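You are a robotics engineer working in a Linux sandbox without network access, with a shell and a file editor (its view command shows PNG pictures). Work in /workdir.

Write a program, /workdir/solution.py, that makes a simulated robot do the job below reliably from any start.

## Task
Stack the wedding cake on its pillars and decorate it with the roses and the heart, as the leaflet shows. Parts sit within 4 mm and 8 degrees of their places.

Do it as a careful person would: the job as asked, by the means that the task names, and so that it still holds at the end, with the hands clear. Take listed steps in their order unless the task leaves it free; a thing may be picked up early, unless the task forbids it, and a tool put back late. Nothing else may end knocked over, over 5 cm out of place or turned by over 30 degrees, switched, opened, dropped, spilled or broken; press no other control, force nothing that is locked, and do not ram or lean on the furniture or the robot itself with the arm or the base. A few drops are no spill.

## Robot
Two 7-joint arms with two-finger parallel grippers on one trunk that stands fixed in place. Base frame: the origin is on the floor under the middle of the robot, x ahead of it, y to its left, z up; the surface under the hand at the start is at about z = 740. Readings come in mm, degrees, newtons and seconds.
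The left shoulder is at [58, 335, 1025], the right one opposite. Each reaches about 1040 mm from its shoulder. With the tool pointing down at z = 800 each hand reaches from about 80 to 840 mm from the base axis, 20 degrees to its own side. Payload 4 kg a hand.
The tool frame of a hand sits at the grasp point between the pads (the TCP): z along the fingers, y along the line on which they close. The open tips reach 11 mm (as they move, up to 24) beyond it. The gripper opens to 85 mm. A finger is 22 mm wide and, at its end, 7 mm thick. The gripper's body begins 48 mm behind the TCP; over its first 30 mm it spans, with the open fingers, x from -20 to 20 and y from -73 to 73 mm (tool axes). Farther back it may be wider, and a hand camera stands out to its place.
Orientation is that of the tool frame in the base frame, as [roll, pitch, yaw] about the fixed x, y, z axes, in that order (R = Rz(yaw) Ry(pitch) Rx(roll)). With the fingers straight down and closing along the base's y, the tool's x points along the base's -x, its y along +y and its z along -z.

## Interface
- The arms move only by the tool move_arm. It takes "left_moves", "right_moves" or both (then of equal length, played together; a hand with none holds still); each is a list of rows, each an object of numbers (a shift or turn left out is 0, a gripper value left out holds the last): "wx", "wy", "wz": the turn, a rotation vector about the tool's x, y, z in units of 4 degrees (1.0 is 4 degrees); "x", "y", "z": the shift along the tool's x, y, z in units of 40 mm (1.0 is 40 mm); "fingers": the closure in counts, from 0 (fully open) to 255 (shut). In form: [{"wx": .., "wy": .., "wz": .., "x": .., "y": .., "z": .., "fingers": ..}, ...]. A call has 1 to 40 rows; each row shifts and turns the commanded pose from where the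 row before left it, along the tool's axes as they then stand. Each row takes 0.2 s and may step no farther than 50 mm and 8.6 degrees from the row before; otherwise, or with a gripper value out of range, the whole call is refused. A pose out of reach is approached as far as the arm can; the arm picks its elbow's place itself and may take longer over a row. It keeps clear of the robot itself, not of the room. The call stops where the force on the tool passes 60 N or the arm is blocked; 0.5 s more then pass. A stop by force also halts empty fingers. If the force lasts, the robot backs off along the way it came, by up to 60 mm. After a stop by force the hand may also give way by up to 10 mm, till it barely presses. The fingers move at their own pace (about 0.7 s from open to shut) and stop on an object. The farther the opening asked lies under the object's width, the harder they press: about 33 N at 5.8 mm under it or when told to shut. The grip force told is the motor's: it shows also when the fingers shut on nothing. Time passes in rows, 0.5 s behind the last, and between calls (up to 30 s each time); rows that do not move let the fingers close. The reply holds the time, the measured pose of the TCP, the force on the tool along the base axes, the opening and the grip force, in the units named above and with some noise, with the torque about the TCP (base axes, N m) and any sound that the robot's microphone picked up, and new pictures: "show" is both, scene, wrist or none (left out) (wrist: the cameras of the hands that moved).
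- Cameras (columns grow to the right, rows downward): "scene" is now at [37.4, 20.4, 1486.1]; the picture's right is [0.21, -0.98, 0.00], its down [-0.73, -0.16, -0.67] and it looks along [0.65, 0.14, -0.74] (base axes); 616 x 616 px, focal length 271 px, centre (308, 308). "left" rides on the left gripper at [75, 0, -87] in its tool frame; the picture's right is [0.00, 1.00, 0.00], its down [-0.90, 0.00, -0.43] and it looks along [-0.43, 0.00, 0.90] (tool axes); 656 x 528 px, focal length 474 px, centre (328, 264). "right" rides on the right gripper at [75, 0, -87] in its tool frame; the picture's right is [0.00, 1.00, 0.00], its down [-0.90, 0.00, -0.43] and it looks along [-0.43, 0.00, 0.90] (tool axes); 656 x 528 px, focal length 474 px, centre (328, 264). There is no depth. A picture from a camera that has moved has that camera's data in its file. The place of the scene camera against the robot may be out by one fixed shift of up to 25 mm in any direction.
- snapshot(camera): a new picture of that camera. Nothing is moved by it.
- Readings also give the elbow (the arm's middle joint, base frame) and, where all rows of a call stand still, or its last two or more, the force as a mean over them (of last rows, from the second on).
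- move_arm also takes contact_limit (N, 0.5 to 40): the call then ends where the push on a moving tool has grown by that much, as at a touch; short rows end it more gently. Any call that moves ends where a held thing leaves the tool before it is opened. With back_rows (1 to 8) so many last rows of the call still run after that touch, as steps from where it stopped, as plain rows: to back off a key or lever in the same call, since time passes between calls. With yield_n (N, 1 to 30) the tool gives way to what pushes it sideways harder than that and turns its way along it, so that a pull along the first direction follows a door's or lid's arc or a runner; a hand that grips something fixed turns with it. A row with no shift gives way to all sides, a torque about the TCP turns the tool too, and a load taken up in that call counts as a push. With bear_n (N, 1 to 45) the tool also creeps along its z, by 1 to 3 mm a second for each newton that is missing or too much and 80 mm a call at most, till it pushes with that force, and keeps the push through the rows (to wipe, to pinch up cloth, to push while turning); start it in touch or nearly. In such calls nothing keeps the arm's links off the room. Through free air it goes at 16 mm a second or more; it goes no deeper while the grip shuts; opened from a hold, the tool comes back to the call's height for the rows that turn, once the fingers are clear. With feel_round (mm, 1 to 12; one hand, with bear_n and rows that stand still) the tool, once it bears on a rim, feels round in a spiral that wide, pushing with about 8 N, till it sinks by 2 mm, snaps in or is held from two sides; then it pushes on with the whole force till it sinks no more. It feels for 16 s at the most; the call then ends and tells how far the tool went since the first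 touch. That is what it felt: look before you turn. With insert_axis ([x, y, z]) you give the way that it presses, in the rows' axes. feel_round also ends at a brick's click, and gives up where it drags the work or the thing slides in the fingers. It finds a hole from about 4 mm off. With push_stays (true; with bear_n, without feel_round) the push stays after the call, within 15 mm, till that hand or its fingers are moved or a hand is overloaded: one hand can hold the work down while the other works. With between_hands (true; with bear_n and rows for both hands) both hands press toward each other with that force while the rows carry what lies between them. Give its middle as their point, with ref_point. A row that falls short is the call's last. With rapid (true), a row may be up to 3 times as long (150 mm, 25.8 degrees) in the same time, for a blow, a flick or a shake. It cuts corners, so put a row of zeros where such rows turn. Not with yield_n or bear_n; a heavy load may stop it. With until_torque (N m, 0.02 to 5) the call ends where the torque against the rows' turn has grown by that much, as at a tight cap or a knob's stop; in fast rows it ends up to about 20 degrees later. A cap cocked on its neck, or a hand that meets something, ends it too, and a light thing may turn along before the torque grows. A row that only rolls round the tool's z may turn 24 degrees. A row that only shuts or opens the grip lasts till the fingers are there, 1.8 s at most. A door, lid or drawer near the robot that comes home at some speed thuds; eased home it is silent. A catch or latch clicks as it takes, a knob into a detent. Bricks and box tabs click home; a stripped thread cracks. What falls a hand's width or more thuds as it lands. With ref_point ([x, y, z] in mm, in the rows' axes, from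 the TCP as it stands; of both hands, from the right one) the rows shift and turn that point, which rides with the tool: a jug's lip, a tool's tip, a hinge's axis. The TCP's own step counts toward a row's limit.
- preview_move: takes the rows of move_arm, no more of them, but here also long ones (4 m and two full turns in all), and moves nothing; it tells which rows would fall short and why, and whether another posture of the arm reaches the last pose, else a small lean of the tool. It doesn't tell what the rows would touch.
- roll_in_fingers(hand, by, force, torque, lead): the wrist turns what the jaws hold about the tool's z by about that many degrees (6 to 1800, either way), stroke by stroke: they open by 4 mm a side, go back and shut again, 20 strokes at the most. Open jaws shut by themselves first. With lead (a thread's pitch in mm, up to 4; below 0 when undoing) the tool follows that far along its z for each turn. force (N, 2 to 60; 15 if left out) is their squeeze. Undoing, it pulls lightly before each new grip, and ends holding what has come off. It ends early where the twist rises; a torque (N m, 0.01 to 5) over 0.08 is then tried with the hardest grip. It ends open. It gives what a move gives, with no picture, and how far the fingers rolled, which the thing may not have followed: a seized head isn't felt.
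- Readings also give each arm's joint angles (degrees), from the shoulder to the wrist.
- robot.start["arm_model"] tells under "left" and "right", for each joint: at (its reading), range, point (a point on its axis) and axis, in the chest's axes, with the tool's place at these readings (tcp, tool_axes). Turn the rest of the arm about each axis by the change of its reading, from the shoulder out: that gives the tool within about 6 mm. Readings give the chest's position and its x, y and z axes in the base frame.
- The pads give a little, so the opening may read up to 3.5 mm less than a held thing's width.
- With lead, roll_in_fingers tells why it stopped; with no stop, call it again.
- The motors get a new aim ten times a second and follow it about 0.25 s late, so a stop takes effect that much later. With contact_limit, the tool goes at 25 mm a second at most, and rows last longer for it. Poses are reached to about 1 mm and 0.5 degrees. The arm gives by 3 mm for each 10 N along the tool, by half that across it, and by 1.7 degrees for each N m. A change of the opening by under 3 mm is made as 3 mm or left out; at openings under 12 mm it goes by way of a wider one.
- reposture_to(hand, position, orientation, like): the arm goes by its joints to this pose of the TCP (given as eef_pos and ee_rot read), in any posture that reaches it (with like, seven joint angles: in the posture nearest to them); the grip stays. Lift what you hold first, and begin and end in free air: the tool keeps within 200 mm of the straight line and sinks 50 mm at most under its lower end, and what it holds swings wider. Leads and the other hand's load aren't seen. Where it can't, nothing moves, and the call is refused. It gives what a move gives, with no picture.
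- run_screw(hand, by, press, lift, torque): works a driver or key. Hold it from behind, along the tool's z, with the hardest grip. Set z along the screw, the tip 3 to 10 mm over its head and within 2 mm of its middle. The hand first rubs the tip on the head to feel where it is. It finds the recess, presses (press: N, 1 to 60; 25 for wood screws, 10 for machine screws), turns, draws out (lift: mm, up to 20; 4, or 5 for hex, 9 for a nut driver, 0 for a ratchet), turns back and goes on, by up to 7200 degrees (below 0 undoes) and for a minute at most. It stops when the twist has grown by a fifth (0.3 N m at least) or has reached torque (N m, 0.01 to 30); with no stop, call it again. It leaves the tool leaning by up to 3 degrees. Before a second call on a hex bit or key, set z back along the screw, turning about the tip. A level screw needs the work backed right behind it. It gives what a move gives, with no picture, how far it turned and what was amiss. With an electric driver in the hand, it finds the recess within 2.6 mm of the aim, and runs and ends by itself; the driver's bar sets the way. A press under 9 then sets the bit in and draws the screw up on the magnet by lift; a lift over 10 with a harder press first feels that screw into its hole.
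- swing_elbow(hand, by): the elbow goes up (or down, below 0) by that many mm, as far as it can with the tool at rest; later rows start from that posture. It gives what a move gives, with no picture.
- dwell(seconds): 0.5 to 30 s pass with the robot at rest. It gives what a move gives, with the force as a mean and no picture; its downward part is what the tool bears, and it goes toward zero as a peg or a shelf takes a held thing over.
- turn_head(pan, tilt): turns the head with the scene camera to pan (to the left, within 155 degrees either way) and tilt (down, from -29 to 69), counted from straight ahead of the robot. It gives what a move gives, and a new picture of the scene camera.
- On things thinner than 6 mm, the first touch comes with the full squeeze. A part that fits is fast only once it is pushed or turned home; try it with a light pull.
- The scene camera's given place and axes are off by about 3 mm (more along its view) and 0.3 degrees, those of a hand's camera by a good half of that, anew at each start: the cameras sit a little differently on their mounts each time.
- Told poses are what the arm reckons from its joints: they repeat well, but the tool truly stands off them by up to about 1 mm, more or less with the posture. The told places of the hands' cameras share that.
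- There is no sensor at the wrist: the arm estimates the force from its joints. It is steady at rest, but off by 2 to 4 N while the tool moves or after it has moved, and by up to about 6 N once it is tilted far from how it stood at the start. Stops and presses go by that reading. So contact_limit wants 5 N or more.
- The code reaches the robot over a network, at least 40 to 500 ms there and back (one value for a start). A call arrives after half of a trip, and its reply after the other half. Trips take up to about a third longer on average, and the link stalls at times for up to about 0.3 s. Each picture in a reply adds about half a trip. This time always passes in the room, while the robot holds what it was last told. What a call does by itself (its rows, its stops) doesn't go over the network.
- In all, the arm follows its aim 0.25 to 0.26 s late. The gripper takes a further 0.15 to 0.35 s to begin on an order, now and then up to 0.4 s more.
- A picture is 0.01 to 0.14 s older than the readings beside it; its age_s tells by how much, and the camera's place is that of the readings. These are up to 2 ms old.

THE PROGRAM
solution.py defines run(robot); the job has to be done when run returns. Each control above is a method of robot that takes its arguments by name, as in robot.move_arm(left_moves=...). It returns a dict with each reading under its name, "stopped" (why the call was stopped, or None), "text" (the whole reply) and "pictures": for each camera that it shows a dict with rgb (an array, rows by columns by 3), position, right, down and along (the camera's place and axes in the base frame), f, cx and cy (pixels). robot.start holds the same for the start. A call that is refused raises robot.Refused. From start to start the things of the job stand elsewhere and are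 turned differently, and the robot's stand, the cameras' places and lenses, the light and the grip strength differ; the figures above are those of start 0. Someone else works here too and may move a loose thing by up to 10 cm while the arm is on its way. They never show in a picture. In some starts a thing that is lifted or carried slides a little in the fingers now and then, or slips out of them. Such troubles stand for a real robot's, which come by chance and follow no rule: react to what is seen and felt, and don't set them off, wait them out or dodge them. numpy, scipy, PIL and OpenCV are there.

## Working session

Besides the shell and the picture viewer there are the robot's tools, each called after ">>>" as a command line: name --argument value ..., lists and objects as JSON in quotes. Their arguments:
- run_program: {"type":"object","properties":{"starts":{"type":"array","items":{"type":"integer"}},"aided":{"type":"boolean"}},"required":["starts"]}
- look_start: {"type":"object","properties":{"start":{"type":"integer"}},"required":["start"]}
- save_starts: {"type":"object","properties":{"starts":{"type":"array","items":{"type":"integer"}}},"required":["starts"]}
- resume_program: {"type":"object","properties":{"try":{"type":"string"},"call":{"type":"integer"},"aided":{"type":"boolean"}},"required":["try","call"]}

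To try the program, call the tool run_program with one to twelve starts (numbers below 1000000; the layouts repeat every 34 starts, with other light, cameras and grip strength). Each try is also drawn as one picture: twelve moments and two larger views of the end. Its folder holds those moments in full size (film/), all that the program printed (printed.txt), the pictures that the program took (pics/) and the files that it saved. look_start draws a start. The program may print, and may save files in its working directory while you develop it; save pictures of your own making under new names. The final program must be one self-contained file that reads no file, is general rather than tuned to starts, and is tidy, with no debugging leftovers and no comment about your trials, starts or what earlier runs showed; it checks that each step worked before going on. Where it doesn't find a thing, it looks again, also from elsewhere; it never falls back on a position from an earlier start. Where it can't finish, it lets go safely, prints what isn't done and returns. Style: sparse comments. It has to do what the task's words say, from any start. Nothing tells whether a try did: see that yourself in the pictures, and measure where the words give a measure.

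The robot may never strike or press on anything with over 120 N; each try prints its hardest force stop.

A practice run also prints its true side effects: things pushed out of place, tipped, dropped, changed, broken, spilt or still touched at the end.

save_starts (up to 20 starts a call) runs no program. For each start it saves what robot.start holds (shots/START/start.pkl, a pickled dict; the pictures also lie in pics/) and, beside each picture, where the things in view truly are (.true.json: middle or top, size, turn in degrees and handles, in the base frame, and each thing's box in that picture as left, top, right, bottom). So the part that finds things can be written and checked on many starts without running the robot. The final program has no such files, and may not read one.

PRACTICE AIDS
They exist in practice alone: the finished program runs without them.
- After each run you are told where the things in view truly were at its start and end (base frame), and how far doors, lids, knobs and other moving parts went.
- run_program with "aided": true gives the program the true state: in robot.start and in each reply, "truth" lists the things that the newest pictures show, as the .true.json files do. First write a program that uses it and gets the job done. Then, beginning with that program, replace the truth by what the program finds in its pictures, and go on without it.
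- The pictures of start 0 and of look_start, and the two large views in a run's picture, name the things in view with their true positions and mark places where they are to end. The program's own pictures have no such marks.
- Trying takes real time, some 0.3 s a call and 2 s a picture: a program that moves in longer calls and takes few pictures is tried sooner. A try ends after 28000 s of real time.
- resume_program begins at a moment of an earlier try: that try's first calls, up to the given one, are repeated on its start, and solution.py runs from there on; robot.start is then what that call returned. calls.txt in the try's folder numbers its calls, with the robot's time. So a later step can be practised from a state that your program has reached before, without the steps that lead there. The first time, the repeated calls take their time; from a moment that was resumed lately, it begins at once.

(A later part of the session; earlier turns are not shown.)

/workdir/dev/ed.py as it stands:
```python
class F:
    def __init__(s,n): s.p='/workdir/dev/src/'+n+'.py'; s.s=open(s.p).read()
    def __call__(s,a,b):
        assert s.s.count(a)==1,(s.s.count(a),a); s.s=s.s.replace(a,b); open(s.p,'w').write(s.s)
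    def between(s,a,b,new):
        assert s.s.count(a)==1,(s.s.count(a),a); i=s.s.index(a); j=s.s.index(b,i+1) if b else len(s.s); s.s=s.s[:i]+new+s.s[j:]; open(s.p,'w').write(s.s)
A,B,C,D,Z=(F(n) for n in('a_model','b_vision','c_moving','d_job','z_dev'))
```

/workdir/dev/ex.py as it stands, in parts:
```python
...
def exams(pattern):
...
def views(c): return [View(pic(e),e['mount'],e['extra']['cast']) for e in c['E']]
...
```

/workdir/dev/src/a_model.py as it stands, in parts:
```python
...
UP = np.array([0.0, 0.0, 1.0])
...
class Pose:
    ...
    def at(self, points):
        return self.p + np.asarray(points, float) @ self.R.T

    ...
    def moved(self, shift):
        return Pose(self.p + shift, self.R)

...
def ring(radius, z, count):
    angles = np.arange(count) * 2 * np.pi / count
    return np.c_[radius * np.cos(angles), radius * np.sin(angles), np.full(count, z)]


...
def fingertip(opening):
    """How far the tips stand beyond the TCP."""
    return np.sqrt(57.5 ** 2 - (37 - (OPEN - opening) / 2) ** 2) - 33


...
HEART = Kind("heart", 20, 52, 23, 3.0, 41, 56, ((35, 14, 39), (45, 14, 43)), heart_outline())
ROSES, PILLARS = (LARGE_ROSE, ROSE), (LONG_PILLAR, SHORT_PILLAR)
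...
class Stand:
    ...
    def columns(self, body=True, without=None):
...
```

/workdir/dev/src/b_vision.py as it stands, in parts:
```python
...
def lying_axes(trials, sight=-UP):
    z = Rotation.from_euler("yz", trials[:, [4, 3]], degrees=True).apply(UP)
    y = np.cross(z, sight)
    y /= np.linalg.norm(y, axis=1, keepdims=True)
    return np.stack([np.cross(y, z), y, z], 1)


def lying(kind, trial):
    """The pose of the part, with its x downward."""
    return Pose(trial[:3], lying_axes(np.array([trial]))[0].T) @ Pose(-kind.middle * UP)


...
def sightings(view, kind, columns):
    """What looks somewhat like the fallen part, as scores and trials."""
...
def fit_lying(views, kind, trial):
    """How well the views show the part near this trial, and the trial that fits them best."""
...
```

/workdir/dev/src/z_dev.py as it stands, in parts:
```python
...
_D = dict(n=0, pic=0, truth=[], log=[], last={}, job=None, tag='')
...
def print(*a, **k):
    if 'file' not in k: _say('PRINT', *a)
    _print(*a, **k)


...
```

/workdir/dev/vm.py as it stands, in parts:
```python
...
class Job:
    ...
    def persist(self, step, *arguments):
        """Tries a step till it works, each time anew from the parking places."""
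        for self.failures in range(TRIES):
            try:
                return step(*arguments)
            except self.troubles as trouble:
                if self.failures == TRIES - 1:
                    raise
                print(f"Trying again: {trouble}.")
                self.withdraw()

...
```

```bash
cd /workdir; for s in 3 6 10 15; do echo "# $s"; grep -E "DROPPED|EXAMINED|PICKED|PRINT|STOP|REFIT|HOLE|preview" runs/037_start$s/dev.txt | grep -v "None truth \[\]" | grep -v "did not get there (the held" | sed 's/the force on the tool changed by as much as was asked; the commanded pose now li*/touch/; s/Trying again/TA/; s/ t[0-9]*\]/]/; s/  */ /g' | cut -c1-210; done
```

```text
# 3
[c44] DROPPED large rose [587.5 177.1 895.8] 28.0 None
[c51] HOLE SHOWS True
[c54] HOLE SHOWS True
[c57] HOLE SHOWS True
[c60] HOLE SHOWS True
[c63] HOLE SHOWS True
[c66] HOLE SHOWS True
[c106] EXAMINED large rose [611 236 839 325 40] scores [0.73, 0.68, 0.65, 0.7] [600.8 246.1 837.3] tilt 34 head 3 truth [([618.0, 244.0, 847.0], 180, 62.0)]
[c115] PRINT TA: the fingers did not close on the fallen large rose.
[c122] HOLE SHOWS True
[c125] HOLE SHOWS True
[c128] HOLE SHOWS True
[c131] HOLE SHOWS True
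[c134] HOLE SHOWS True
[c137] HOLE SHOWS True
[c177] EXAMINED large rose [621 258 839 15 66] scores [0.71, 0.71, 0.6, 0.59] [599.5 247.6 831.8] tilt 33 head 10 truth [([618.0, 244.0, 847.0], 180, 62.0)]
[c186] PRINT FAILED large rose the fingers did not close on the fallen large rose
[c208] DROPPED rose [568.1 188.9 931.1] 20.4 None
[c215] HOLE SHOWS True
[c218] HOLE SHOWS True
[c221] HOLE SHOWS True
[c224] HOLE SHOWS True
[c227] HOLE SHOWS True
[c230] HOLE SHOWS True
[c270] EXAMINED rose [617 241 835 230 66] scores [0.67, 0.63, 0.72, 0.64] [602.6 247.8 833. ] tilt 48 head 10 truth []
[c279] PRINT TA: the fingers did not close on the fallen rose.
[c286] HOLE SHOWS True
[c289] HOLE SHOWS True
[c292] HOLE SHOWS True
[c295] HOLE SHOWS True
[c298] HOLE SHOWS True
[c301] HOLE SHOWS True
[c341] EXAMINED rose [602 208 835 75 66] scores [0.7, 0.7, 0.57, 0.7] [590.8 192.8 835.4] tilt 85 head 63 truth [([590.0, 191.0, 835.0], 88, -27.0)]
[c347] PICKED crosswise False tool [-11.1 0. 30.1] w 26.3
[c356] STOP stopped in row 8 (left hand): touch F [0.0, -0.3, 3.4] w 26.3
[c360] PRINT DONE rose
[c377] DROPPED rose [494. 246.6 930.8] 20.4 None
[c384] HOLE SHOWS True
[c387] HOLE SHOWS True
[c390] HOLE SHOWS True
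[c393] HOLE SHOWS True
[c396] HOLE SHOWS True
[c399] HOLE SHOWS True
[c439] EXAMINED rose [487 196 765 215 40] scores [0.72, 0.63, 0.62, 0.72] [475.2 195.7 759.5] tilt 49 head -18 truth [([475.0, 195.0, 756.0], 48, -96.0)]
[c445] PICKED crosswise True tool [-21.4 0. 24.2] w 25.5
[c469] EXAMINED rose [380. 450. 753.5 119.7 90. ] scores [0.68, 0.68, 0.68, 0.57] [391.9 439.2 753.4] tilt 86 head 116 truth [([393.0, 437.0, 753.0], 88, 29.0)]
[c478] PICKED crosswise False tool [-11.1 0. 30.1] w 26.0
[c481] REFIT rose [-0. -0. 2.1] pitch [-0. 0. -0.]
[c491] PRINT DONE rose
[c518] PRINT DONE long pillar
[c529] DROPPED long pillar [662.1 -60.9 866.7] 19.6 None
[c532] STOP stopped in row 3 (left hand): the held thing left the tool; the commanded pose is now the measured one F [0.6, 2.0, 1.5] w 6.4
[c532] PRINT TA: the left hand did not get there (stopped in row 3 (left hand): the held thing left the tool; the commanded pose is now the measured one).
[c539] HOLE SHOWS True
[c542] HOLE SHOWS True
[c545] HOLE SHOWS True
[c568] DROPPED long pillar [621.9 139.2 919.2] 9.2 None
[c575] HOLE SHOWS True
[c578] HOLE SHOWS True
[c581] HOLE SHOWS True
[c584] HOLE SHOWS True
[c587] HOLE SHOWS True
[c590] HOLE SHOWS True
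[c630] EXAMINED long pillar [567.9 61.4 750. -7.5 90. ] scores [0.71, 0.67, 0.53, 0.69] [561.4 60.9 750.6] tilt 90 head -8 truth [([561.0, 60.0, 750.0], 90, -98.0)]
[c630] PRINT FAILED long pillar there is no room for the hand at the fallen long pillar
[c665] PRINT DONE short pillar
[c682] DROPPED short pillar [546.1 74. 911.7] 5.6 None
[c688] HOLE SHOWS True
[c691] HOLE SHOWS True
[c694] HOLE SHOWS True
[c697] HOLE SHOWS True
[c700] HOLE SHOWS True
[c703] HOLE SHOWS True
[c743] EXAMINED short pillar [548.5 66.9 748.5 -10.1 90. ] scores [0.3, 0.3, 0.3, 0.3] None truth [([570.0, 36.0, 748.0], 90, 89.0)]
[c758] EXAMINED short pillar [574.6 60.4 752.5 -11.8 90. ] scores [0.66, 0.32, 0.44, 0.32] [570.9 36.7 748.7] tilt 89 head -1 truth [([570.0, 36.0, 748.0], 90, 89.0)]
[c758] PRINT TA: there is no room for the hand at the fallen short pillar.
[c768] HOLE SHOWS True
[c771] HOLE SHOWS True
[c774] HOLE SHOWS True
[c777] HOLE SHOWS True
[c780] HOLE SHOWS True
[c783] HOLE SHOWS True
[c823] EXAMINED short pillar [572.6 36.2 748.5 178.9 90. ] scores [0.43, 0.52, 0.43, 0.52] None truth [([570.0, 36.0, 748.0], 90, 89.0)]
[c838] EXAMINED short pillar [558.2 63.5 750.5 -10.6 90. ] scores [0.3, 0.29, 0.29, 0.65] [570.8 36.6 748.8] tilt 89 head -2 truth [([570.0, 36.0, 748.0], 90, 89.0)]
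[c838] PRINT FAILED short pillar there is no room for the hand at the fallen short pillar
[c863] DROPPED heart [598.1 414.1 928.5] 35.3 None
[c870] HOLE SHOWS True
[c873] HOLE SHOWS True
[c876] HOLE SHOWS True
[c879] HOLE SHOWS True
[c882] HOLE SHOWS True
[c885] HOLE SHOWS True
[c925] PRINT TA: the heart is lost.
[c935] HOLE SHOWS True
[c938] HOLE SHOWS True
[c941] HOLE SHOWS True
[c944] HOLE SHOWS True
[c947] HOLE SHOWS True
[c950] HOLE SHOWS True
[c990] EXAMINED heart [621 367 744 220 90] scores [0.6, 0.6, 0.6, 0.59] [641.3 381.9 753.9] tilt 99 head -141 truth []
[c998] STOP stopped in row 1 (left hand): the held thing left the tool; the commanded pose is now the measured one F [-0.4, -0.2, 2.0] w 35.3
[c999] PRINT FAILED heart the fingers did not close on the fallen heart
[c1004] PRINT pick_up heart 
# 6
[c102] PRINT DONE large rose
[c129] PRINT DONE rose
[c156] PRINT DONE rose
[c183] PRINT DONE long pillar
[c203] DROPPED long pillar [678.1 172.5 918.8] 9.1 None
[c210] PRINT DONE long pillar
[c227] DROPPED short pillar [517.7 115.4 909.8] 5.7 None
[c234] HOLE SHOWS True
[c237] HOLE SHOWS True
[c240] HOLE SHOWS True
[c243] HOLE SHOWS True
[c246] HOLE SHOWS True
[c249] HOLE SHOWS True
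[c289] EXAMINED short pillar [414.5 166.7 748.5 56.9 90. ] scores [0.54, 0.56, 0.41, 0.56] None truth [([416.0, 165.0, 749.0], 90, 146.0)]
[c325] PRINT TA: the short pillar is lost.
[c335] HOLE SHOWS True
[c338] HOLE SHOWS True
[c341] HOLE SHOWS True
[c344] HOLE SHOWS True
[c347] HOLE SHOWS True
[c350] HOLE SHOWS True
[c405] EXAMINED short pillar [413.4 163.4 748.5 56.9 90. ] scores [0.64, 0.29, 0.47, 0.38] [416.3 165.7 748.5] tilt 89 head 56 truth [([416.0, 165.0, 749.0], 90, 146.0)]
[c411] PICKED crosswise False tool [-18.1 0. 31.8] w 12.0
[c424] PRINT DONE short pillar
[c437] DROPPED short pillar [540. -59.7 908.4] 5.7 None
[c444] HOLE SHOWS True
[c447] HOLE SHOWS True
[c450] HOLE SHOWS True
[c453] HOLE SHOWS True
[c456] HOLE SHOWS True
[c459] HOLE SHOWS True
[c499] EXAMINED short pillar [562.5 -62.1 790.5 -12.4 90. ] scores [1.0, 1.0, 1.0, 1.0] [563. -63.3 790.8] tilt 89 head -13 truth [([563.0, -64.0, 791.0], 90, -103.0)]
[c502] STOP stopped in row 9 (left hand): touch F [3.4, 0.0, 0.0] w 22.4
[c502] PRINT TA: the hand met something on its way to the fallen short pillar.
[c512] HOLE SHOWS True
[c515] HOLE SHOWS True
[c518] HOLE SHOWS True
[c532] STOP stopped in row 4 (left hand): touch F [3.8, 0.0, 0.4] w 28.3
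[c532] PRINT FAILED short pillar the hand met something on its way to the short pillar
[c552] preview: left hand would fall short: row 1 (row 1: joint 6, 7 at its end (1 is at the shoulder); short by 353.0 mm and 93.0 degrees; another posture of the arm reaches the last pose)
[c553] preview: left hand would fall short: row 2 (row 2: joint 6, 7 at its end (1 is at the shoulder); short by 349.0 mm and 94.0 degrees; another posture of the arm reaches the last pose)
[c554] preview: left hand would fall short: row 2 (row 2: joint 6, 7 at its end (1 is at the shoulder); short by 346.0 mm and 94.0 degrees; another posture of the arm reaches the last pose)
[c555] preview: left hand would fall short: row 2, 3 (row 2: joint 6, 7 at its end (1 is at the shoulder); short by 318.0 mm and 85.0 degrees; another posture of the arm reaches the last pose)
[c556] preview: left hand would fall short: row 2, 3 (row 2: joint 6, 7 at its end (1 is at the shoulder); short by 321.0 mm and 84.0 degrees; another posture of the arm reaches the last pose)
[c557] preview: left hand would fall short: row 2 (row 2: joint 6, 7 at its end (1 is at the shoulder); short by 348.0 mm and 96.0 degrees; another posture of the arm reaches the last pose)
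[c557] PRINT TA: there is no free way for the left hand.
[c559] DROPPED heart [ 480.7 -140.3 1016.9] 35.6 None
[c565] HOLE SHOWS True
[c568] HOLE SHOWS True
[c571] HOLE SHOWS True
[c574] HOLE SHOWS True
[c577] HOLE SHOWS True
[c580] HOLE SHOWS True
[c620] EXAMINED heart [414 16 744 70 90] scores [0.68, 0.32, 0.68, 0.35] [403.4 -9.3 748.9] tilt 93 head 70 truth []
[c626] PRINT TA: the fingers did not close on the fallen heart.
[c633] HOLE SHOWS True
[c636] HOLE SHOWS True
[c639] HOLE SHOWS True
[c642] HOLE SHOWS True
[c645] HOLE SHOWS True
[c648] HOLE SHOWS True
[c688] EXAMINED heart [409 12 744 235 90] scores [0.67, 0.67, 0.34, 0.67] [403.3 -9.1 749.4] tilt 93 head 70 truth []
[c694] PRINT FAILED heart the fingers did not close on the fallen heart
[c699] PRINT pick_up heart 
# 10
[c41] DROPPED large rose [545.1 193.2 931.4] 28.1 None
[c48] HOLE SHOWS True
[c51] HOLE SHOWS True
[c54] HOLE SHOWS True
[c57] HOLE SHOWS True
[c60] HOLE SHOWS True
[c63] HOLE SHOWS True
[c103] EXAMINED large rose [271 210 757 315 40] scores [0.58, 0.62, 0.58] [269.7 195.4 739.5] tilt 41 head 60 truth [([266.0, 194.0, 752.0], 64, 174.0)]
[c109] PICKED crosswise True tool [-22.3 0. 24.4] w 35.9
[c110] preview: left hand would fall short: row 1 (row 1: joint 1 at its end (1 is at the shoulder); short by 7.0 mm and 2.0 degrees; another posture of the arm reaches the last pose)
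[c111] preview: left hand would fall short: row 1, 2 (row 1: joint 1 at its end (1 is at the shoulder); short by 19.0 mm and 5.0 degrees; another posture of the arm reaches the last pose)
[c112] preview: left hand would fall short: row 3 (row 3: joint 1 at its end (1 is at the shoulder); short by 30.0 mm and 1.0 degrees; another posture of the arm reaches the last pose)
[c113] preview: left hand would fall short: row 2, 3 (row 2: joint 1 at its end (1 is at the shoulder); short by 14.0 mm and 4.0 degrees; another posture of the arm reaches the last pose)
[c114] preview: left hand would fall short: row 2, 3, 4 (row 2: joint 1 at its end (1 is at the shoulder); short by 14.0 mm and 4.0 degrees; another posture of the arm reaches the last pose)
[c115] preview: left hand would fall short: row 3 (row 3: joint 1 at its end (1 is at the shoulder); short by 101.0 mm and 1.0 degrees; another posture of the arm reaches the last pose)
[c117] PRINT TA: it found no way there; nothing moved.
[c118] preview: left hand would fall short: row 1 (row 1: joint 1 at its end (1 is at the shoulder); short by 18.0 mm and 2.0 degrees; another posture of the arm reaches the last pose)
[c119] preview: left hand would fall short: row 1, 2 (row 1: joint 1 at its end (1 is at the shoulder); short by 5.0 mm and 1.0 degrees; another posture of the arm reaches the last pose)
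[c120] preview: left hand would fall short: row 2 (row 2: joint 1 at its end (1 is at the shoulder); short by 53.0 mm and 0.0 degrees; another posture of the arm reaches the last pose)
[c121] preview: left hand would fall short: row 2 (row 2: joint 1 at its end (1 is at the shoulder); short by 49.0 mm and 0.0 degrees; another posture of the arm reaches the last pose)
[c122] preview: left hand would fall short: row 2 (row 2: joint 1 at its end (1 is at the shoulder); short by 53.0 mm and 0.0 degrees; another posture of the arm reaches the last pose)
[c123] preview: left hand would fall short: row 2 (row 2: joint 1 at its end (1 is at the shoulder); short by 43.0 mm and 0.0 degrees; another posture of the arm reaches the last pose)
[c125] PRINT FAILED large rose it found no way there; nothing moved
[c152] DROPPED rose [706.5 190.4 896.1] 20.7 None
[c168] HOLE SHOWS True
[c171] HOLE SHOWS True
[c174] HOLE SHOWS True
[c211] EXAMINED rose [717 188 835 0 66] scores [0.67, 0.68, 0.62] [701.5 188.5 833.4] tilt 71 head 5 truth [([700.0, 188.0, 831.0], 71, -58.0)]
[c220] PICKED crosswise True tool [-16. 0. 13.] w 26.9
[c238] EXAMINED rose [380. 450. 753.5 119.7 90. ] scores [0.59, 0.59, 0.59, 0.59] None truth [([389.0, 439.0, 753.0], 88, 35.0)]
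[c238] PRINT TA: the rose is not yet held so that it can be set in.
[c248] HOLE SHOWS True
[c251] HOLE SHOWS True
[c254] HOLE SHOWS True
[c257] HOLE SHOWS True
[c260] HOLE SHOWS True
[c263] HOLE SHOWS True
[c303] EXAMINED rose [377 454 753 105 66] scores [0.57, 0.57, 0.57, 0.57] None truth [([389.0, 439.0, 753.0], 88, 35.0)]
[c318] PRINT FAILED rose the rose is lost
[c343] DROPPED rose [539.2 251. 932.1] 20.7 None
[c350] HOLE SHOWS True
[c353] HOLE SHOWS True
[c356] HOLE SHOWS True
[c359] HOLE SHOWS True
[c362] HOLE SHOWS True
[c365] HOLE SHOWS True
[c405] EXAMINED rose [530 343 753 275 66] scores [0.71, 0.68, 0.68, 0.72] [527.7 355.2 747.7] tilt 68 head -75 truth [([527.0, 354.0, 749.0], 69, -16.0)]
[c411] PICKED crosswise True tool [-18.4 0. 24.2] w 26.1
[c417] STOP stopped in row 6 (left hand): touch F [1.1, 0.3, 2.2] w 26.1
[c435] EXAMINED rose [380. 450. 753.5 89.7 90. ] scores [0.59, 0.59, 0.59, 0.59] None truth [([389.0, 439.0, 753.0], 88, 35.0), ([351.0, 433.0, 762.0], 143, -179.0)]
[c435] PRINT TA: the rose is not yet held so that it can be set in.
[c445] HOLE SHOWS True
[c448] HOLE SHOWS True
[c451] HOLE SHOWS True
[c454] HOLE SHOWS True
[c457] HOLE SHOWS True
[c460] HOLE SHOWS True
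[c500] EXAMINED rose [382 459 753 125 66] scores [0.56, 0.53, 0.56, 0.56] None truth [([389.0, 439.0, 753.0], 88, 35.0), ([351.0, 433.0, 762.0], 143, -179.0)]
[c515] EXAMINED rose [350 421 753 255 40] scores [0.58, 0.69, 0.69] [347.9 429. 757.4] tilt 107 head -126 truth [([389.0, 439.0, 753.0], 88, 35.0), ([351.0, 433.0, 762.0], 143, -179.0)]
[c524] PICKED crosswise True tool [-13.5 0. -13.3] w 26.1
[c526] STOP stopped in row 16 (left hand): the held thing left the tool; the commanded pose is now the measured one F [1.5, 0.1, 0.1] w 19.9
[c526] PRINT FAILED rose the left hand did not get there (stopped in row 16 (left hand): the held thing left the tool; the commanded pose is now the measured one)
[c548] DROPPED long pillar [582.5 185.4 949.5] 8.2 None
[c555] HOLE SHOWS True
[c558] HOLE SHOWS True
[c561] HOLE SHOWS True
[c564] HOLE SHOWS True
[c567] HOLE SHOWS True
[c610] EXAMINED long pillar [601.2 146.1 832. -76.8 90. ] scores [0.7, 0.7, 0.7, 0.69] [600.1 150.3 833. ] tilt 90 head 103 truth [([600.0, 150.0, 832.0], 90, 13.0)]
[c616] PICKED crosswise False tool [-12.2 0. 42.4] w 14.4
[c629] PRINT DONE long pillar
[c656] PRINT DONE long pillar
[c673] DROPPED short pillar [515.6 324. 914.1] 5.5 None
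[c680] HOLE SHOWS True
[c683] HOLE SHOWS True
[c686] HOLE SHOWS True
[c689] HOLE SHOWS True
[c692] HOLE SHOWS True
[c695] HOLE SHOWS True
[c735] EXAMINED short pillar [579.4 341.8 748.5 -16.3 90. ] scores [0.71, 0.72, 0.71, 0.71] [580.1 339.7 749.6] tilt 90 head -18 truth [([580.0, 339.0, 748.0], 90, -108.0)]
[c735] PRINT TA: there is no room for the hand at the fallen short pillar.
[c745] HOLE SHOWS True
[c748] HOLE SHOWS True
[c751] HOLE SHOWS True
[c754] HOLE SHOWS True
[c757] HOLE SHOWS True
[c760] HOLE SHOWS True
[c800] EXAMINED short pillar [582.1 339.7 748.5 -17.7 90. ] scores [0.66, 0.67, 0.66, 0.67] [580.2 339.4 749.4] tilt 91 head -18 truth [([580.0, 339.0, 748.0], 90, -108.0)]
[c800] PRINT FAILED short pillar there is no room for the hand at the fallen short pillar
[c821] DROPPED short pillar [590.5 -47.2 908.9] 5.5 None
[c828] HOLE SHOWS True
[c831] HOLE SHOWS True
[c834] HOLE SHOWS True
[c847] PRINT TA: the fingers did not close on the short pillar.
[c861] PRINT FAILED short pillar the fingers did not close on the short pillar
[c879] DROPPED heart [ 568.4 -168.1 927.2] 35.5 None
[c886] HOLE SHOWS True
[c889] HOLE SHOWS True
[c892] HOLE SHOWS True
[c898] HOLE SHOWS True
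[c901] HOLE SHOWS True
[c941] EXAMINED heart [ 462 -210 744 20 90] scores [0.71, 0.71, 0.71, 0.71] [ 437.9 -220.5 749.6] tilt 92 head 18 truth []
[c950] PRINT TA: the fingers did not close on the fallen heart.
[c957] HOLE SHOWS True
[c960] HOLE SHOWS True
[c963] HOLE SHOWS True
[c966] HOLE SHOWS True
[c969] HOLE SHOWS True
[c972] HOLE SHOWS True
[c1012] EXAMINED heart [ 462 -211 744 20 90] scores [0.7, 0.7, 0.7, 0.7] [ 438.6 -220.9 749.6] tilt 93 head 18 truth []
[c1018] STOP stopped in row 3 (left hand): the held thing left the tool; the commanded pose is now the measured one F [0.6, -0.2, 0.2] w 35.1
[c1019] PICKED crosswise True tool [-20.1 0. 32.4] w 35.1
[c1043] PRINT FAILED heart the heart is not yet held so that it can be set in
[c1051] PRINT examine heart
# 15
[c41] DROPPED large rose [583.5 195.8 931.5] 27.5 None
[c48] HOLE SHOWS True
[c51] HOLE SHOWS True
[c54] HOLE SHOWS True
[c57] HOLE SHOWS True
[c60] HOLE SHOWS True
[c63] HOLE SHOWS True
[c103] EXAMINED large rose [582 345 757 80 150] scores [0.6, 0.62, 0.67, 0.67] [587.3 338.3 764.9] tilt 179 head 23 truth [([588.0, 333.0, 765.0], 180, 68.0)]
[c109] PICKED crosswise True tool [-13.2 0. -12.2] w 32.0
[c111] STOP stopped in row 21 (left hand): the held thing left the tool; the commanded pose is now the measured one F [-0.9, -0.9, 3.3] w 27.5
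[c111] PRINT TA: the left hand did not get there (stopped in row 21 (left hand): the held thing left the tool; the commanded pose is now the measured one).
[c118] HOLE SHOWS True
[c121] HOLE SHOWS True
[c124] HOLE SHOWS True
[c127] HOLE SHOWS True
[c130] HOLE SHOWS True
[c133] HOLE SHOWS True
[c173] EXAMINED large rose [470 213 757 25 40] scores [0.67, 0.69, 0.53, 0.67] [481.6 207.3 755.6] tilt 63 head 145 truth [([481.0, 206.0, 752.0], 64, -131.0)]
[c179] PICKED crosswise True tool [-17.8 0. 24.4] w 33.7
[c182] STOP stopped in row 12 (left hand): touch F [-0.4, -0.3, 2.7] w 33.7
[c197] EXAMINED large rose [430. 100. 757.5 67.7 90. ] scores [0.69, 0.69, 0.51, 0.55] [438.5 80.2 757.4] tilt 81 head 66 truth [([437.0, 79.0, 757.0], 88, 157.0)]
[c203] PICKED crosswise False tool [-11.8 0. 30. ] w 34.3
[c216] PRINT DONE large rose
[c233] DROPPED rose [650.4 199.1 932. ] 20.4 None
[c240] HOLE SHOWS True
[c243] HOLE SHOWS True
[c246] HOLE SHOWS True
[c249] HOLE SHOWS True
[c252] HOLE SHOWS True
[c255] HOLE SHOWS True
[c295] EXAMINED rose [612 435 753 250 88] scores [0.71, 0.71, 0.71, 0.71] [617. 447.4 757.1] tilt 86 head -108 truth [([614.0, 450.0, 753.0], 88, 147.0)]
[c295] PRINT TA: there is no room for the hand at the fallen rose.
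[c305] HOLE SHOWS True
[c308] HOLE SHOWS True
[c311] HOLE SHOWS True
[c314] HOLE SHOWS True
[c317] HOLE SHOWS True
[c320] HOLE SHOWS True
[c360] EXAMINED rose [611 435 753 255 88] scores [0.71, 0.63, 0.71, 0.71] [617.3 447.3 757.4] tilt 87 head -107 truth [([614.0, 450.0, 753.0], 88, 147.0)]
[c360] PRINT FAILED rose there is no room for the hand at the fallen rose
[c388] DROPPED rose [666.1 258.4 895.6] 20.4 None
[c395] HOLE SHOWS True
[c398] HOLE SHOWS True
[c401] HOLE SHOWS True
[c404] HOLE SHOWS True
[c407] HOLE SHOWS True
[c410] HOLE SHOWS True
[c450] EXAMINED rose [611 438 753 250 66] scores [0.71, 0.71, 0.59, 0.71] [617.3 447.4 757.8] tilt 86 head -107 truth [([614.0, 450.0, 753.0], 88, 147.0)]
[c450] PRINT TA: there is no room for the hand at the fallen rose.
[c460] HOLE SHOWS True
[c463] HOLE SHOWS True
[c466] HOLE SHOWS True
[c469] HOLE SHOWS True
[c472] HOLE SHOWS True
[c475] HOLE SHOWS True
[c515] EXAMINED rose [611 435 753 255 88] scores [0.7, 0.7, 0.7, 0.7] [616.5 447.4 759.1] tilt 86 head -109 truth [([614.0, 450.0, 753.0], 88, 147.0)]
[c515] PRINT FAILED rose there is no room for the hand at the fallen rose
[c534] DROPPED long pillar [597.8 -25.4 866.3] 19.7 None
[c545] REFIT long pillar [-2.6 -0. -3. ] pitch [-0. -0.2 -0. ]
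[c548] REFIT long pillar [ 0.1 -0. -2.4] pitch [-0. 0.7 -0. ]
[c554] STOP stopped in row 3 (left hand): touch F [1.6, -1.5, 5.8] w 19.7
[c561] STOP stopped in row 4 (left hand): touch F [1.1, -0.6, 5.0] w 19.7
[c562] PRINT TA: the long pillar does not go into its hole.
[c569] REFIT long pillar [-29.8 -0. -0.1] pitch [ -0. -21.3 0. ]
[c572] REFIT long pillar [ 24.1 -0. -14.4] pitch [ 0. 17.6 0. ]
[c575] REFIT long pillar [15.7 -0. -7.4] pitch [-0. 6.5 -0. ]
[c585] PRINT TA: the long pillar is not seen in its hole.
[c592] PRINT DONE long pillar
[c619] PRINT DONE long pillar
[c636] DROPPED short pillar [478.6 254.5 913.4] 5.1 None
[c643] HOLE SHOWS True
[c646] HOLE SHOWS True
[c649] HOLE SHOWS True
[c652] HOLE SHOWS True
[c655] HOLE SHOWS True
[c658] HOLE SHOWS True
[c698] EXAMINED short pillar [516.6 361.8 748.5 -23.7 90. ] scores [0.57, 0.57, 0.58, 0.57] None truth [([515.0, 360.0, 749.0], 90, -113.0)]
[c740] PRINT TA: the short pillar is lost.
[c750] HOLE SHOWS True
[c753] HOLE SHOWS True
[c756] HOLE SHOWS True
[c759] HOLE SHOWS True
[c762] HOLE SHOWS True
[c765] HOLE SHOWS True
[c805] EXAMINED short pillar [515.7 362. 748.5 -23.4 90. ] scores [0.59, 0.59, 0.59, 0.59] None truth [([515.0, 360.0, 749.0], 90, -113.0)]
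[c838] PRINT FAILED short pillar the short pillar is lost
[c863] DROPPED short pillar [485.1 127.9 911.1] 5.4 None
[c870] HOLE SHOWS True
[c873] HOLE SHOWS True
[c876] HOLE SHOWS True
[c879] HOLE SHOWS True
[c882] HOLE SHOWS True
[c885] HOLE SHOWS True
[c925] EXAMINED short pillar [532.3 89.5 748.5 -40.5 90. ] scores [0.61, 0.61, 0.61, 0.62] [532. 88. 748.7] tilt 89 head -42 truth [([531.0, 88.0, 749.0], 90, 49.0)]
[c931] PICKED crosswise True tool [-18. 0. 26.5] w 11.6
[c955] EXAMINED short pillar [430. 100. 748.5 67.7 90. ] scores [0.73, 0.73, 0.72, 0.72] [429.9 100.9 748.6] tilt 90 head 68 truth [([429.0, 101.0, 748.0], 90, 158.0)]
[c961] PICKED crosswise False tool [-19.6 0. 31.8] w 11.6
[c974] PRINT DONE short pillar
[c987] DROPPED heart [ 444.9 -126.2 927.3] 35.4 None
[c994] HOLE SHOWS True
[c997] HOLE SHOWS True
[c1000] HOLE SHOWS True
[c1003] HOLE SHOWS True
[c1006] HOLE SHOWS True
[c1009] HOLE SHOWS True
[c1049] EXAMINED heart [383 -64 744 215 90] scores [0.74, 0.74, 0.34, 0.74] [374. -44.5 750.1] tilt 93 head -72 truth []
[c1049] PRINT TA: there is no room for the hand at the fallen heart.
[c1059] HOLE SHOWS True
[c1062] HOLE SHOWS True
[c1065] HOLE SHOWS True
[c1068] HOLE SHOWS True
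[c1071] HOLE SHOWS True
[c1074] HOLE SHOWS True
[c1114] EXAMINED heart [374 -60 744 155 90] scores [0.75, 0.75, 0.54, 0.75] [374. -44.6 750. ] tilt 93 head -72 truth []
[c1114] PRINT FAILED heart there is no room for the hand at the fallen heart
[c1122] PRINT pick_up heart 
```

```bash
cd /workdir/dev; python3 - <<'E'
from ed import *
A('''    radius: float
    height: float
    spike: float
    hole''','''    radius: float
    foot: float
    height: float
    spike: float
    hole''')
A('"large rose", 17.5, 26','"large rose", 17.5, 11, 26'); A('"rose", 13.5, 22','"rose", 13.5, 8.4, 22')
A('"long pillar", 10, 73','"long pillar", 10, 10, 73'); A('"short pillar", 8.5, 53','"short pillar", 8.5, 8.5, 53'); A('"heart", 20, 52','"heart", 20, 6.7, 52')
A.between('    def points(self):','    @cached_property','''    def points(self):
        head = ring(self.radius, self.height - 8, 8) * [0.12 if self is HEART else 1, 1, 1]
        return np.vstack([-self.spike * UP, ring(self.hole, 6 - self.spike, 4), ring(self.foot, 0, 8), head, self.height * UP])

''')
A('Pose([11 - 22 * (lean > 90), 0, -fingertip(self.width)])','Pose([11, 0, -fingertip(self.width)])')
B('''            channels[self.rosy > 0] = 3.8, 0.8''','''            channels[self.bloom] = 3.8, 0.8''')
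B('''    @cached_property
    def blobs(self):''','''    @cached_property
    def bloom(self):
        """Where petals or the green beneath them show."""
        return (self.rosy > 0) | (self.red + self.yellow < -0.08)

    @cached_property
    def blobs(self):''')
B('''    axes = lying_axes(trials, -UP if kind is HEART else trials[:, :3] - view.eye.p)
''','''    sight = trials[:, :3] - view.eye.p
    axes = lying_axes(trials, -UP if kind is HEART else sight)
    if kind in ROSES:
        axes[:, 0] *= -np.sign((axes[:, 2] * sight).sum(1, keepdims=True))
''')
B('''        depth = cv2.distanceTransform(np.uint8(view.yellow > 0.5) if kind is HEART else view.rosy, cv2.DIST_L2, 5)
        depth = cv2.GaussianBlur(depth, (0, 0), 2)
''','''        patches = cv2.morphologyEx(np.uint8(view.yellow > 0.5 if kind is HEART else view.bloom), cv2.MORPH_CLOSE, np.ones((13, 13)))
        depth = cv2.GaussianBlur(cv2.distanceTransform(patches, cv2.DIST_L2, 5), (0, 0), 2)
''')
open('src/b_vision.py','a').write('''

def settled(part, kind, columns):
    """The part moved up or down till it rests on what is beneath it."""
    points = part.at(kind.points())
    inside = np.linalg.norm(points[:, None, :2] - columns[:, :2], axis=2) < columns[:, 2] - 3
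    gaps = points[:, 2:] - columns[:, 3]
    return part.moved(-min(gaps[inside & (gaps > -7)], default=0) * UP)
''')
Z('''    if r != ('small' in _D['tag'] and 'bring' in _D['tag']): _say''','''    if r != ('small' in _D['tag'] and 'bring' in _D['tag']) and 'trace' not in _D['tag']: _say''')
E
./build.sh; cat > t24.py <<'E'
from ex import *
import sys
seen=[]
for c in exams(sys.argv[1]):
    k=c['kind']
    if not any(w in k.name for w in sys.argv[2:]) or (c['truth'] and c['truth'][-1]['centre'] in seen) or len(c['E'])<2: continue
    V=views(c)
    S=sorted([(s,t) for v in V for s,t in sightings(v,k,c['columns']) if np.linalg.norm(t[:3]-c['trial'][:3])<30],key=lambda o:-o[0])
    R=[fit_lying(V,k,t) for _,t in S[:4]]
    if not R: continue
    s,t=max(R,key=lambda o:o[0]); mid=[0,0,(k.height-k.spike)/2]; p=lying(k,t); q=settled(p,k,c['columns'])
    if c['truth']:
        u=c['truth'][-1]; seen.append(u['centre'])
        print(c['run'][-7:],c['n'],k.name,[round(float(r[0]),2) for r in R],'err',(q.at(mid)-u['centre']).round(1),'settle %.1f tilt %.0f/%d'%(q.p[2]-p.p[2],p.tilt,u['tilt']))
    elif s>0.45: print('   false',c['run'][-7:],c['n'],k.name,len(V),'%.2f'%s,q.at(mid),t[3:],'settle %.1f'%(q.p[2]-p.p[2]))
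E
time python3 t24.py '03[67]*' rose heart
```

```text
1478 ../vm.py
start14 94 large rose [0.73, 0.68, 0.73, 0.69] err [ 1.4 -0.6 -0.2] settle 4.8 tilt 172/180
_start5 97 large rose [0.69, 0.69, 0.69, 0.69] err [-0.2  0.1 -0.7] settle -0.1 tilt 62/64
_start5 124 large rose [0.67, 0.67, 0.66, 0.67] err [-0.8 -0.1 -0.4] settle 0.4 tilt 62/64
   false _start9 786 heart 4 0.48 [650.25 451.5  761.05] [298.54 103.77] settle 5.7
   false _start9 801 heart 4 0.48 [655.07 448.49 740.82] [314.45  68.82] settle 4.2
   false _start9 947 heart 4 0.49 [647.22 456.21 754.44] [303.98  63.74] settle 5.7
   false _start9 962 heart 4 0.48 [655.28 449.87 740.47] [314.12  70.13] settle 6.7
   false _start9 1027 heart 4 0.48 [651.47 446.28 739.54] [320.34  73.62] settle 6.0
start10 94 large rose [0.58, 0.62, 0.58] err [ 3.7  1.4 -6.2] settle 6.3 tilt 41/64
start10 205 rose [0.61, 0.67, 0.61] err [1.1 0.3 1.3] settle -1.5 tilt 66/71
start10 229 rose [0.61, 0.61, 0.61, 0.6] err [ -0.5   4.3 -12.3] settle 6.5 tilt 50/88
   false start10 309 rose 3 0.57 [259.29 579.72 756.88] [273.35  42.77] settle 4.9
start10 396 rose [0.72, 0.72, 0.62, 0.71] err [0.6 0.8 2. ] settle 2.5 tilt 61/69
start10 426 rose [0.6, 0.6, 0.6, 0.6] err [ 38.1   9.4 -17. ] settle 5.8 tilt 43/143
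   false start10 932 heart 4 0.71 [ 437.89 -220.45  746.15] [18.17 92.17] settle -3.6
   false start10 1003 heart 4 0.70 [ 438.62 -220.96  745.94] [18.39 92.98] settle -3.5
start15 94 large rose [0.72, 0.71, 0.69, 0.73] err [ 0.6 -0.9 -0.2] settle 4.8 tilt 172/180
start15 164 large rose [0.67, 0.67, 0.53, 0.67] err [ 1.1  1.2 -1.4] settle -5.8 tilt 66/64
start15 188 large rose [0.66, 0.66, 0.53, 0.51] err [ 0.8  0.5 -4.1] settle -9.1 tilt 76/88
start15 286 rose [0.72, 0.7, 0.7, 0.72] err [ 2.4 -2.3 -0.1] settle -3.1 tilt 88/88
   false start15 1040 heart 4 0.74 [374.03 -44.53 746.01] [288.2  92.7] settle -4.1
   false start15 1105 heart 4 0.75 [374.03 -44.59 745.98] [288.1   92.83] settle -4.1
_start3 97 large rose [0.75, 0.76, 0.71, 0.72] err [ 0.1 -0.7 -0.1] settle 3.5 tilt 176/180
   false _start3 261 rose 4 0.65 [604.6  244.73 835.93] [356.75  52.75] settle 4.2
_start3 332 rose [0.71, 0.71, 0.71, 0.68] err [0.  0.7 3.9] settle 4.8 tilt 105/88
_start3 430 rose [0.72, 0.63, 0.62, 0.72] err [ 0.2  0.7 -0.8] settle -4.9 tilt 49/48
_start3 460 rose [0.61, 0.68, 0.61, 0.61] err [-1.2  2.4 -0.5] settle -4.2 tilt 86/88
   false _start3 916 heart 4 0.60 [641.3  381.91 748.17] [219.18  98.91] settle -5.8
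   false _start3 981 heart 4 0.60 [641.31 381.91 748.39] [219.09  98.56] settle -5.5
   false _start6 611 heart 4 0.68 [403.35  -9.25 745.83] [70.23 93.41] settle -3.1
   false _start6 679 heart 4 0.67 [403.37  -9.08 745.97] [70.12 92.85] settle -3.5
real	1m19.059s
user	1m16.429s
sys	0m1.605s
```

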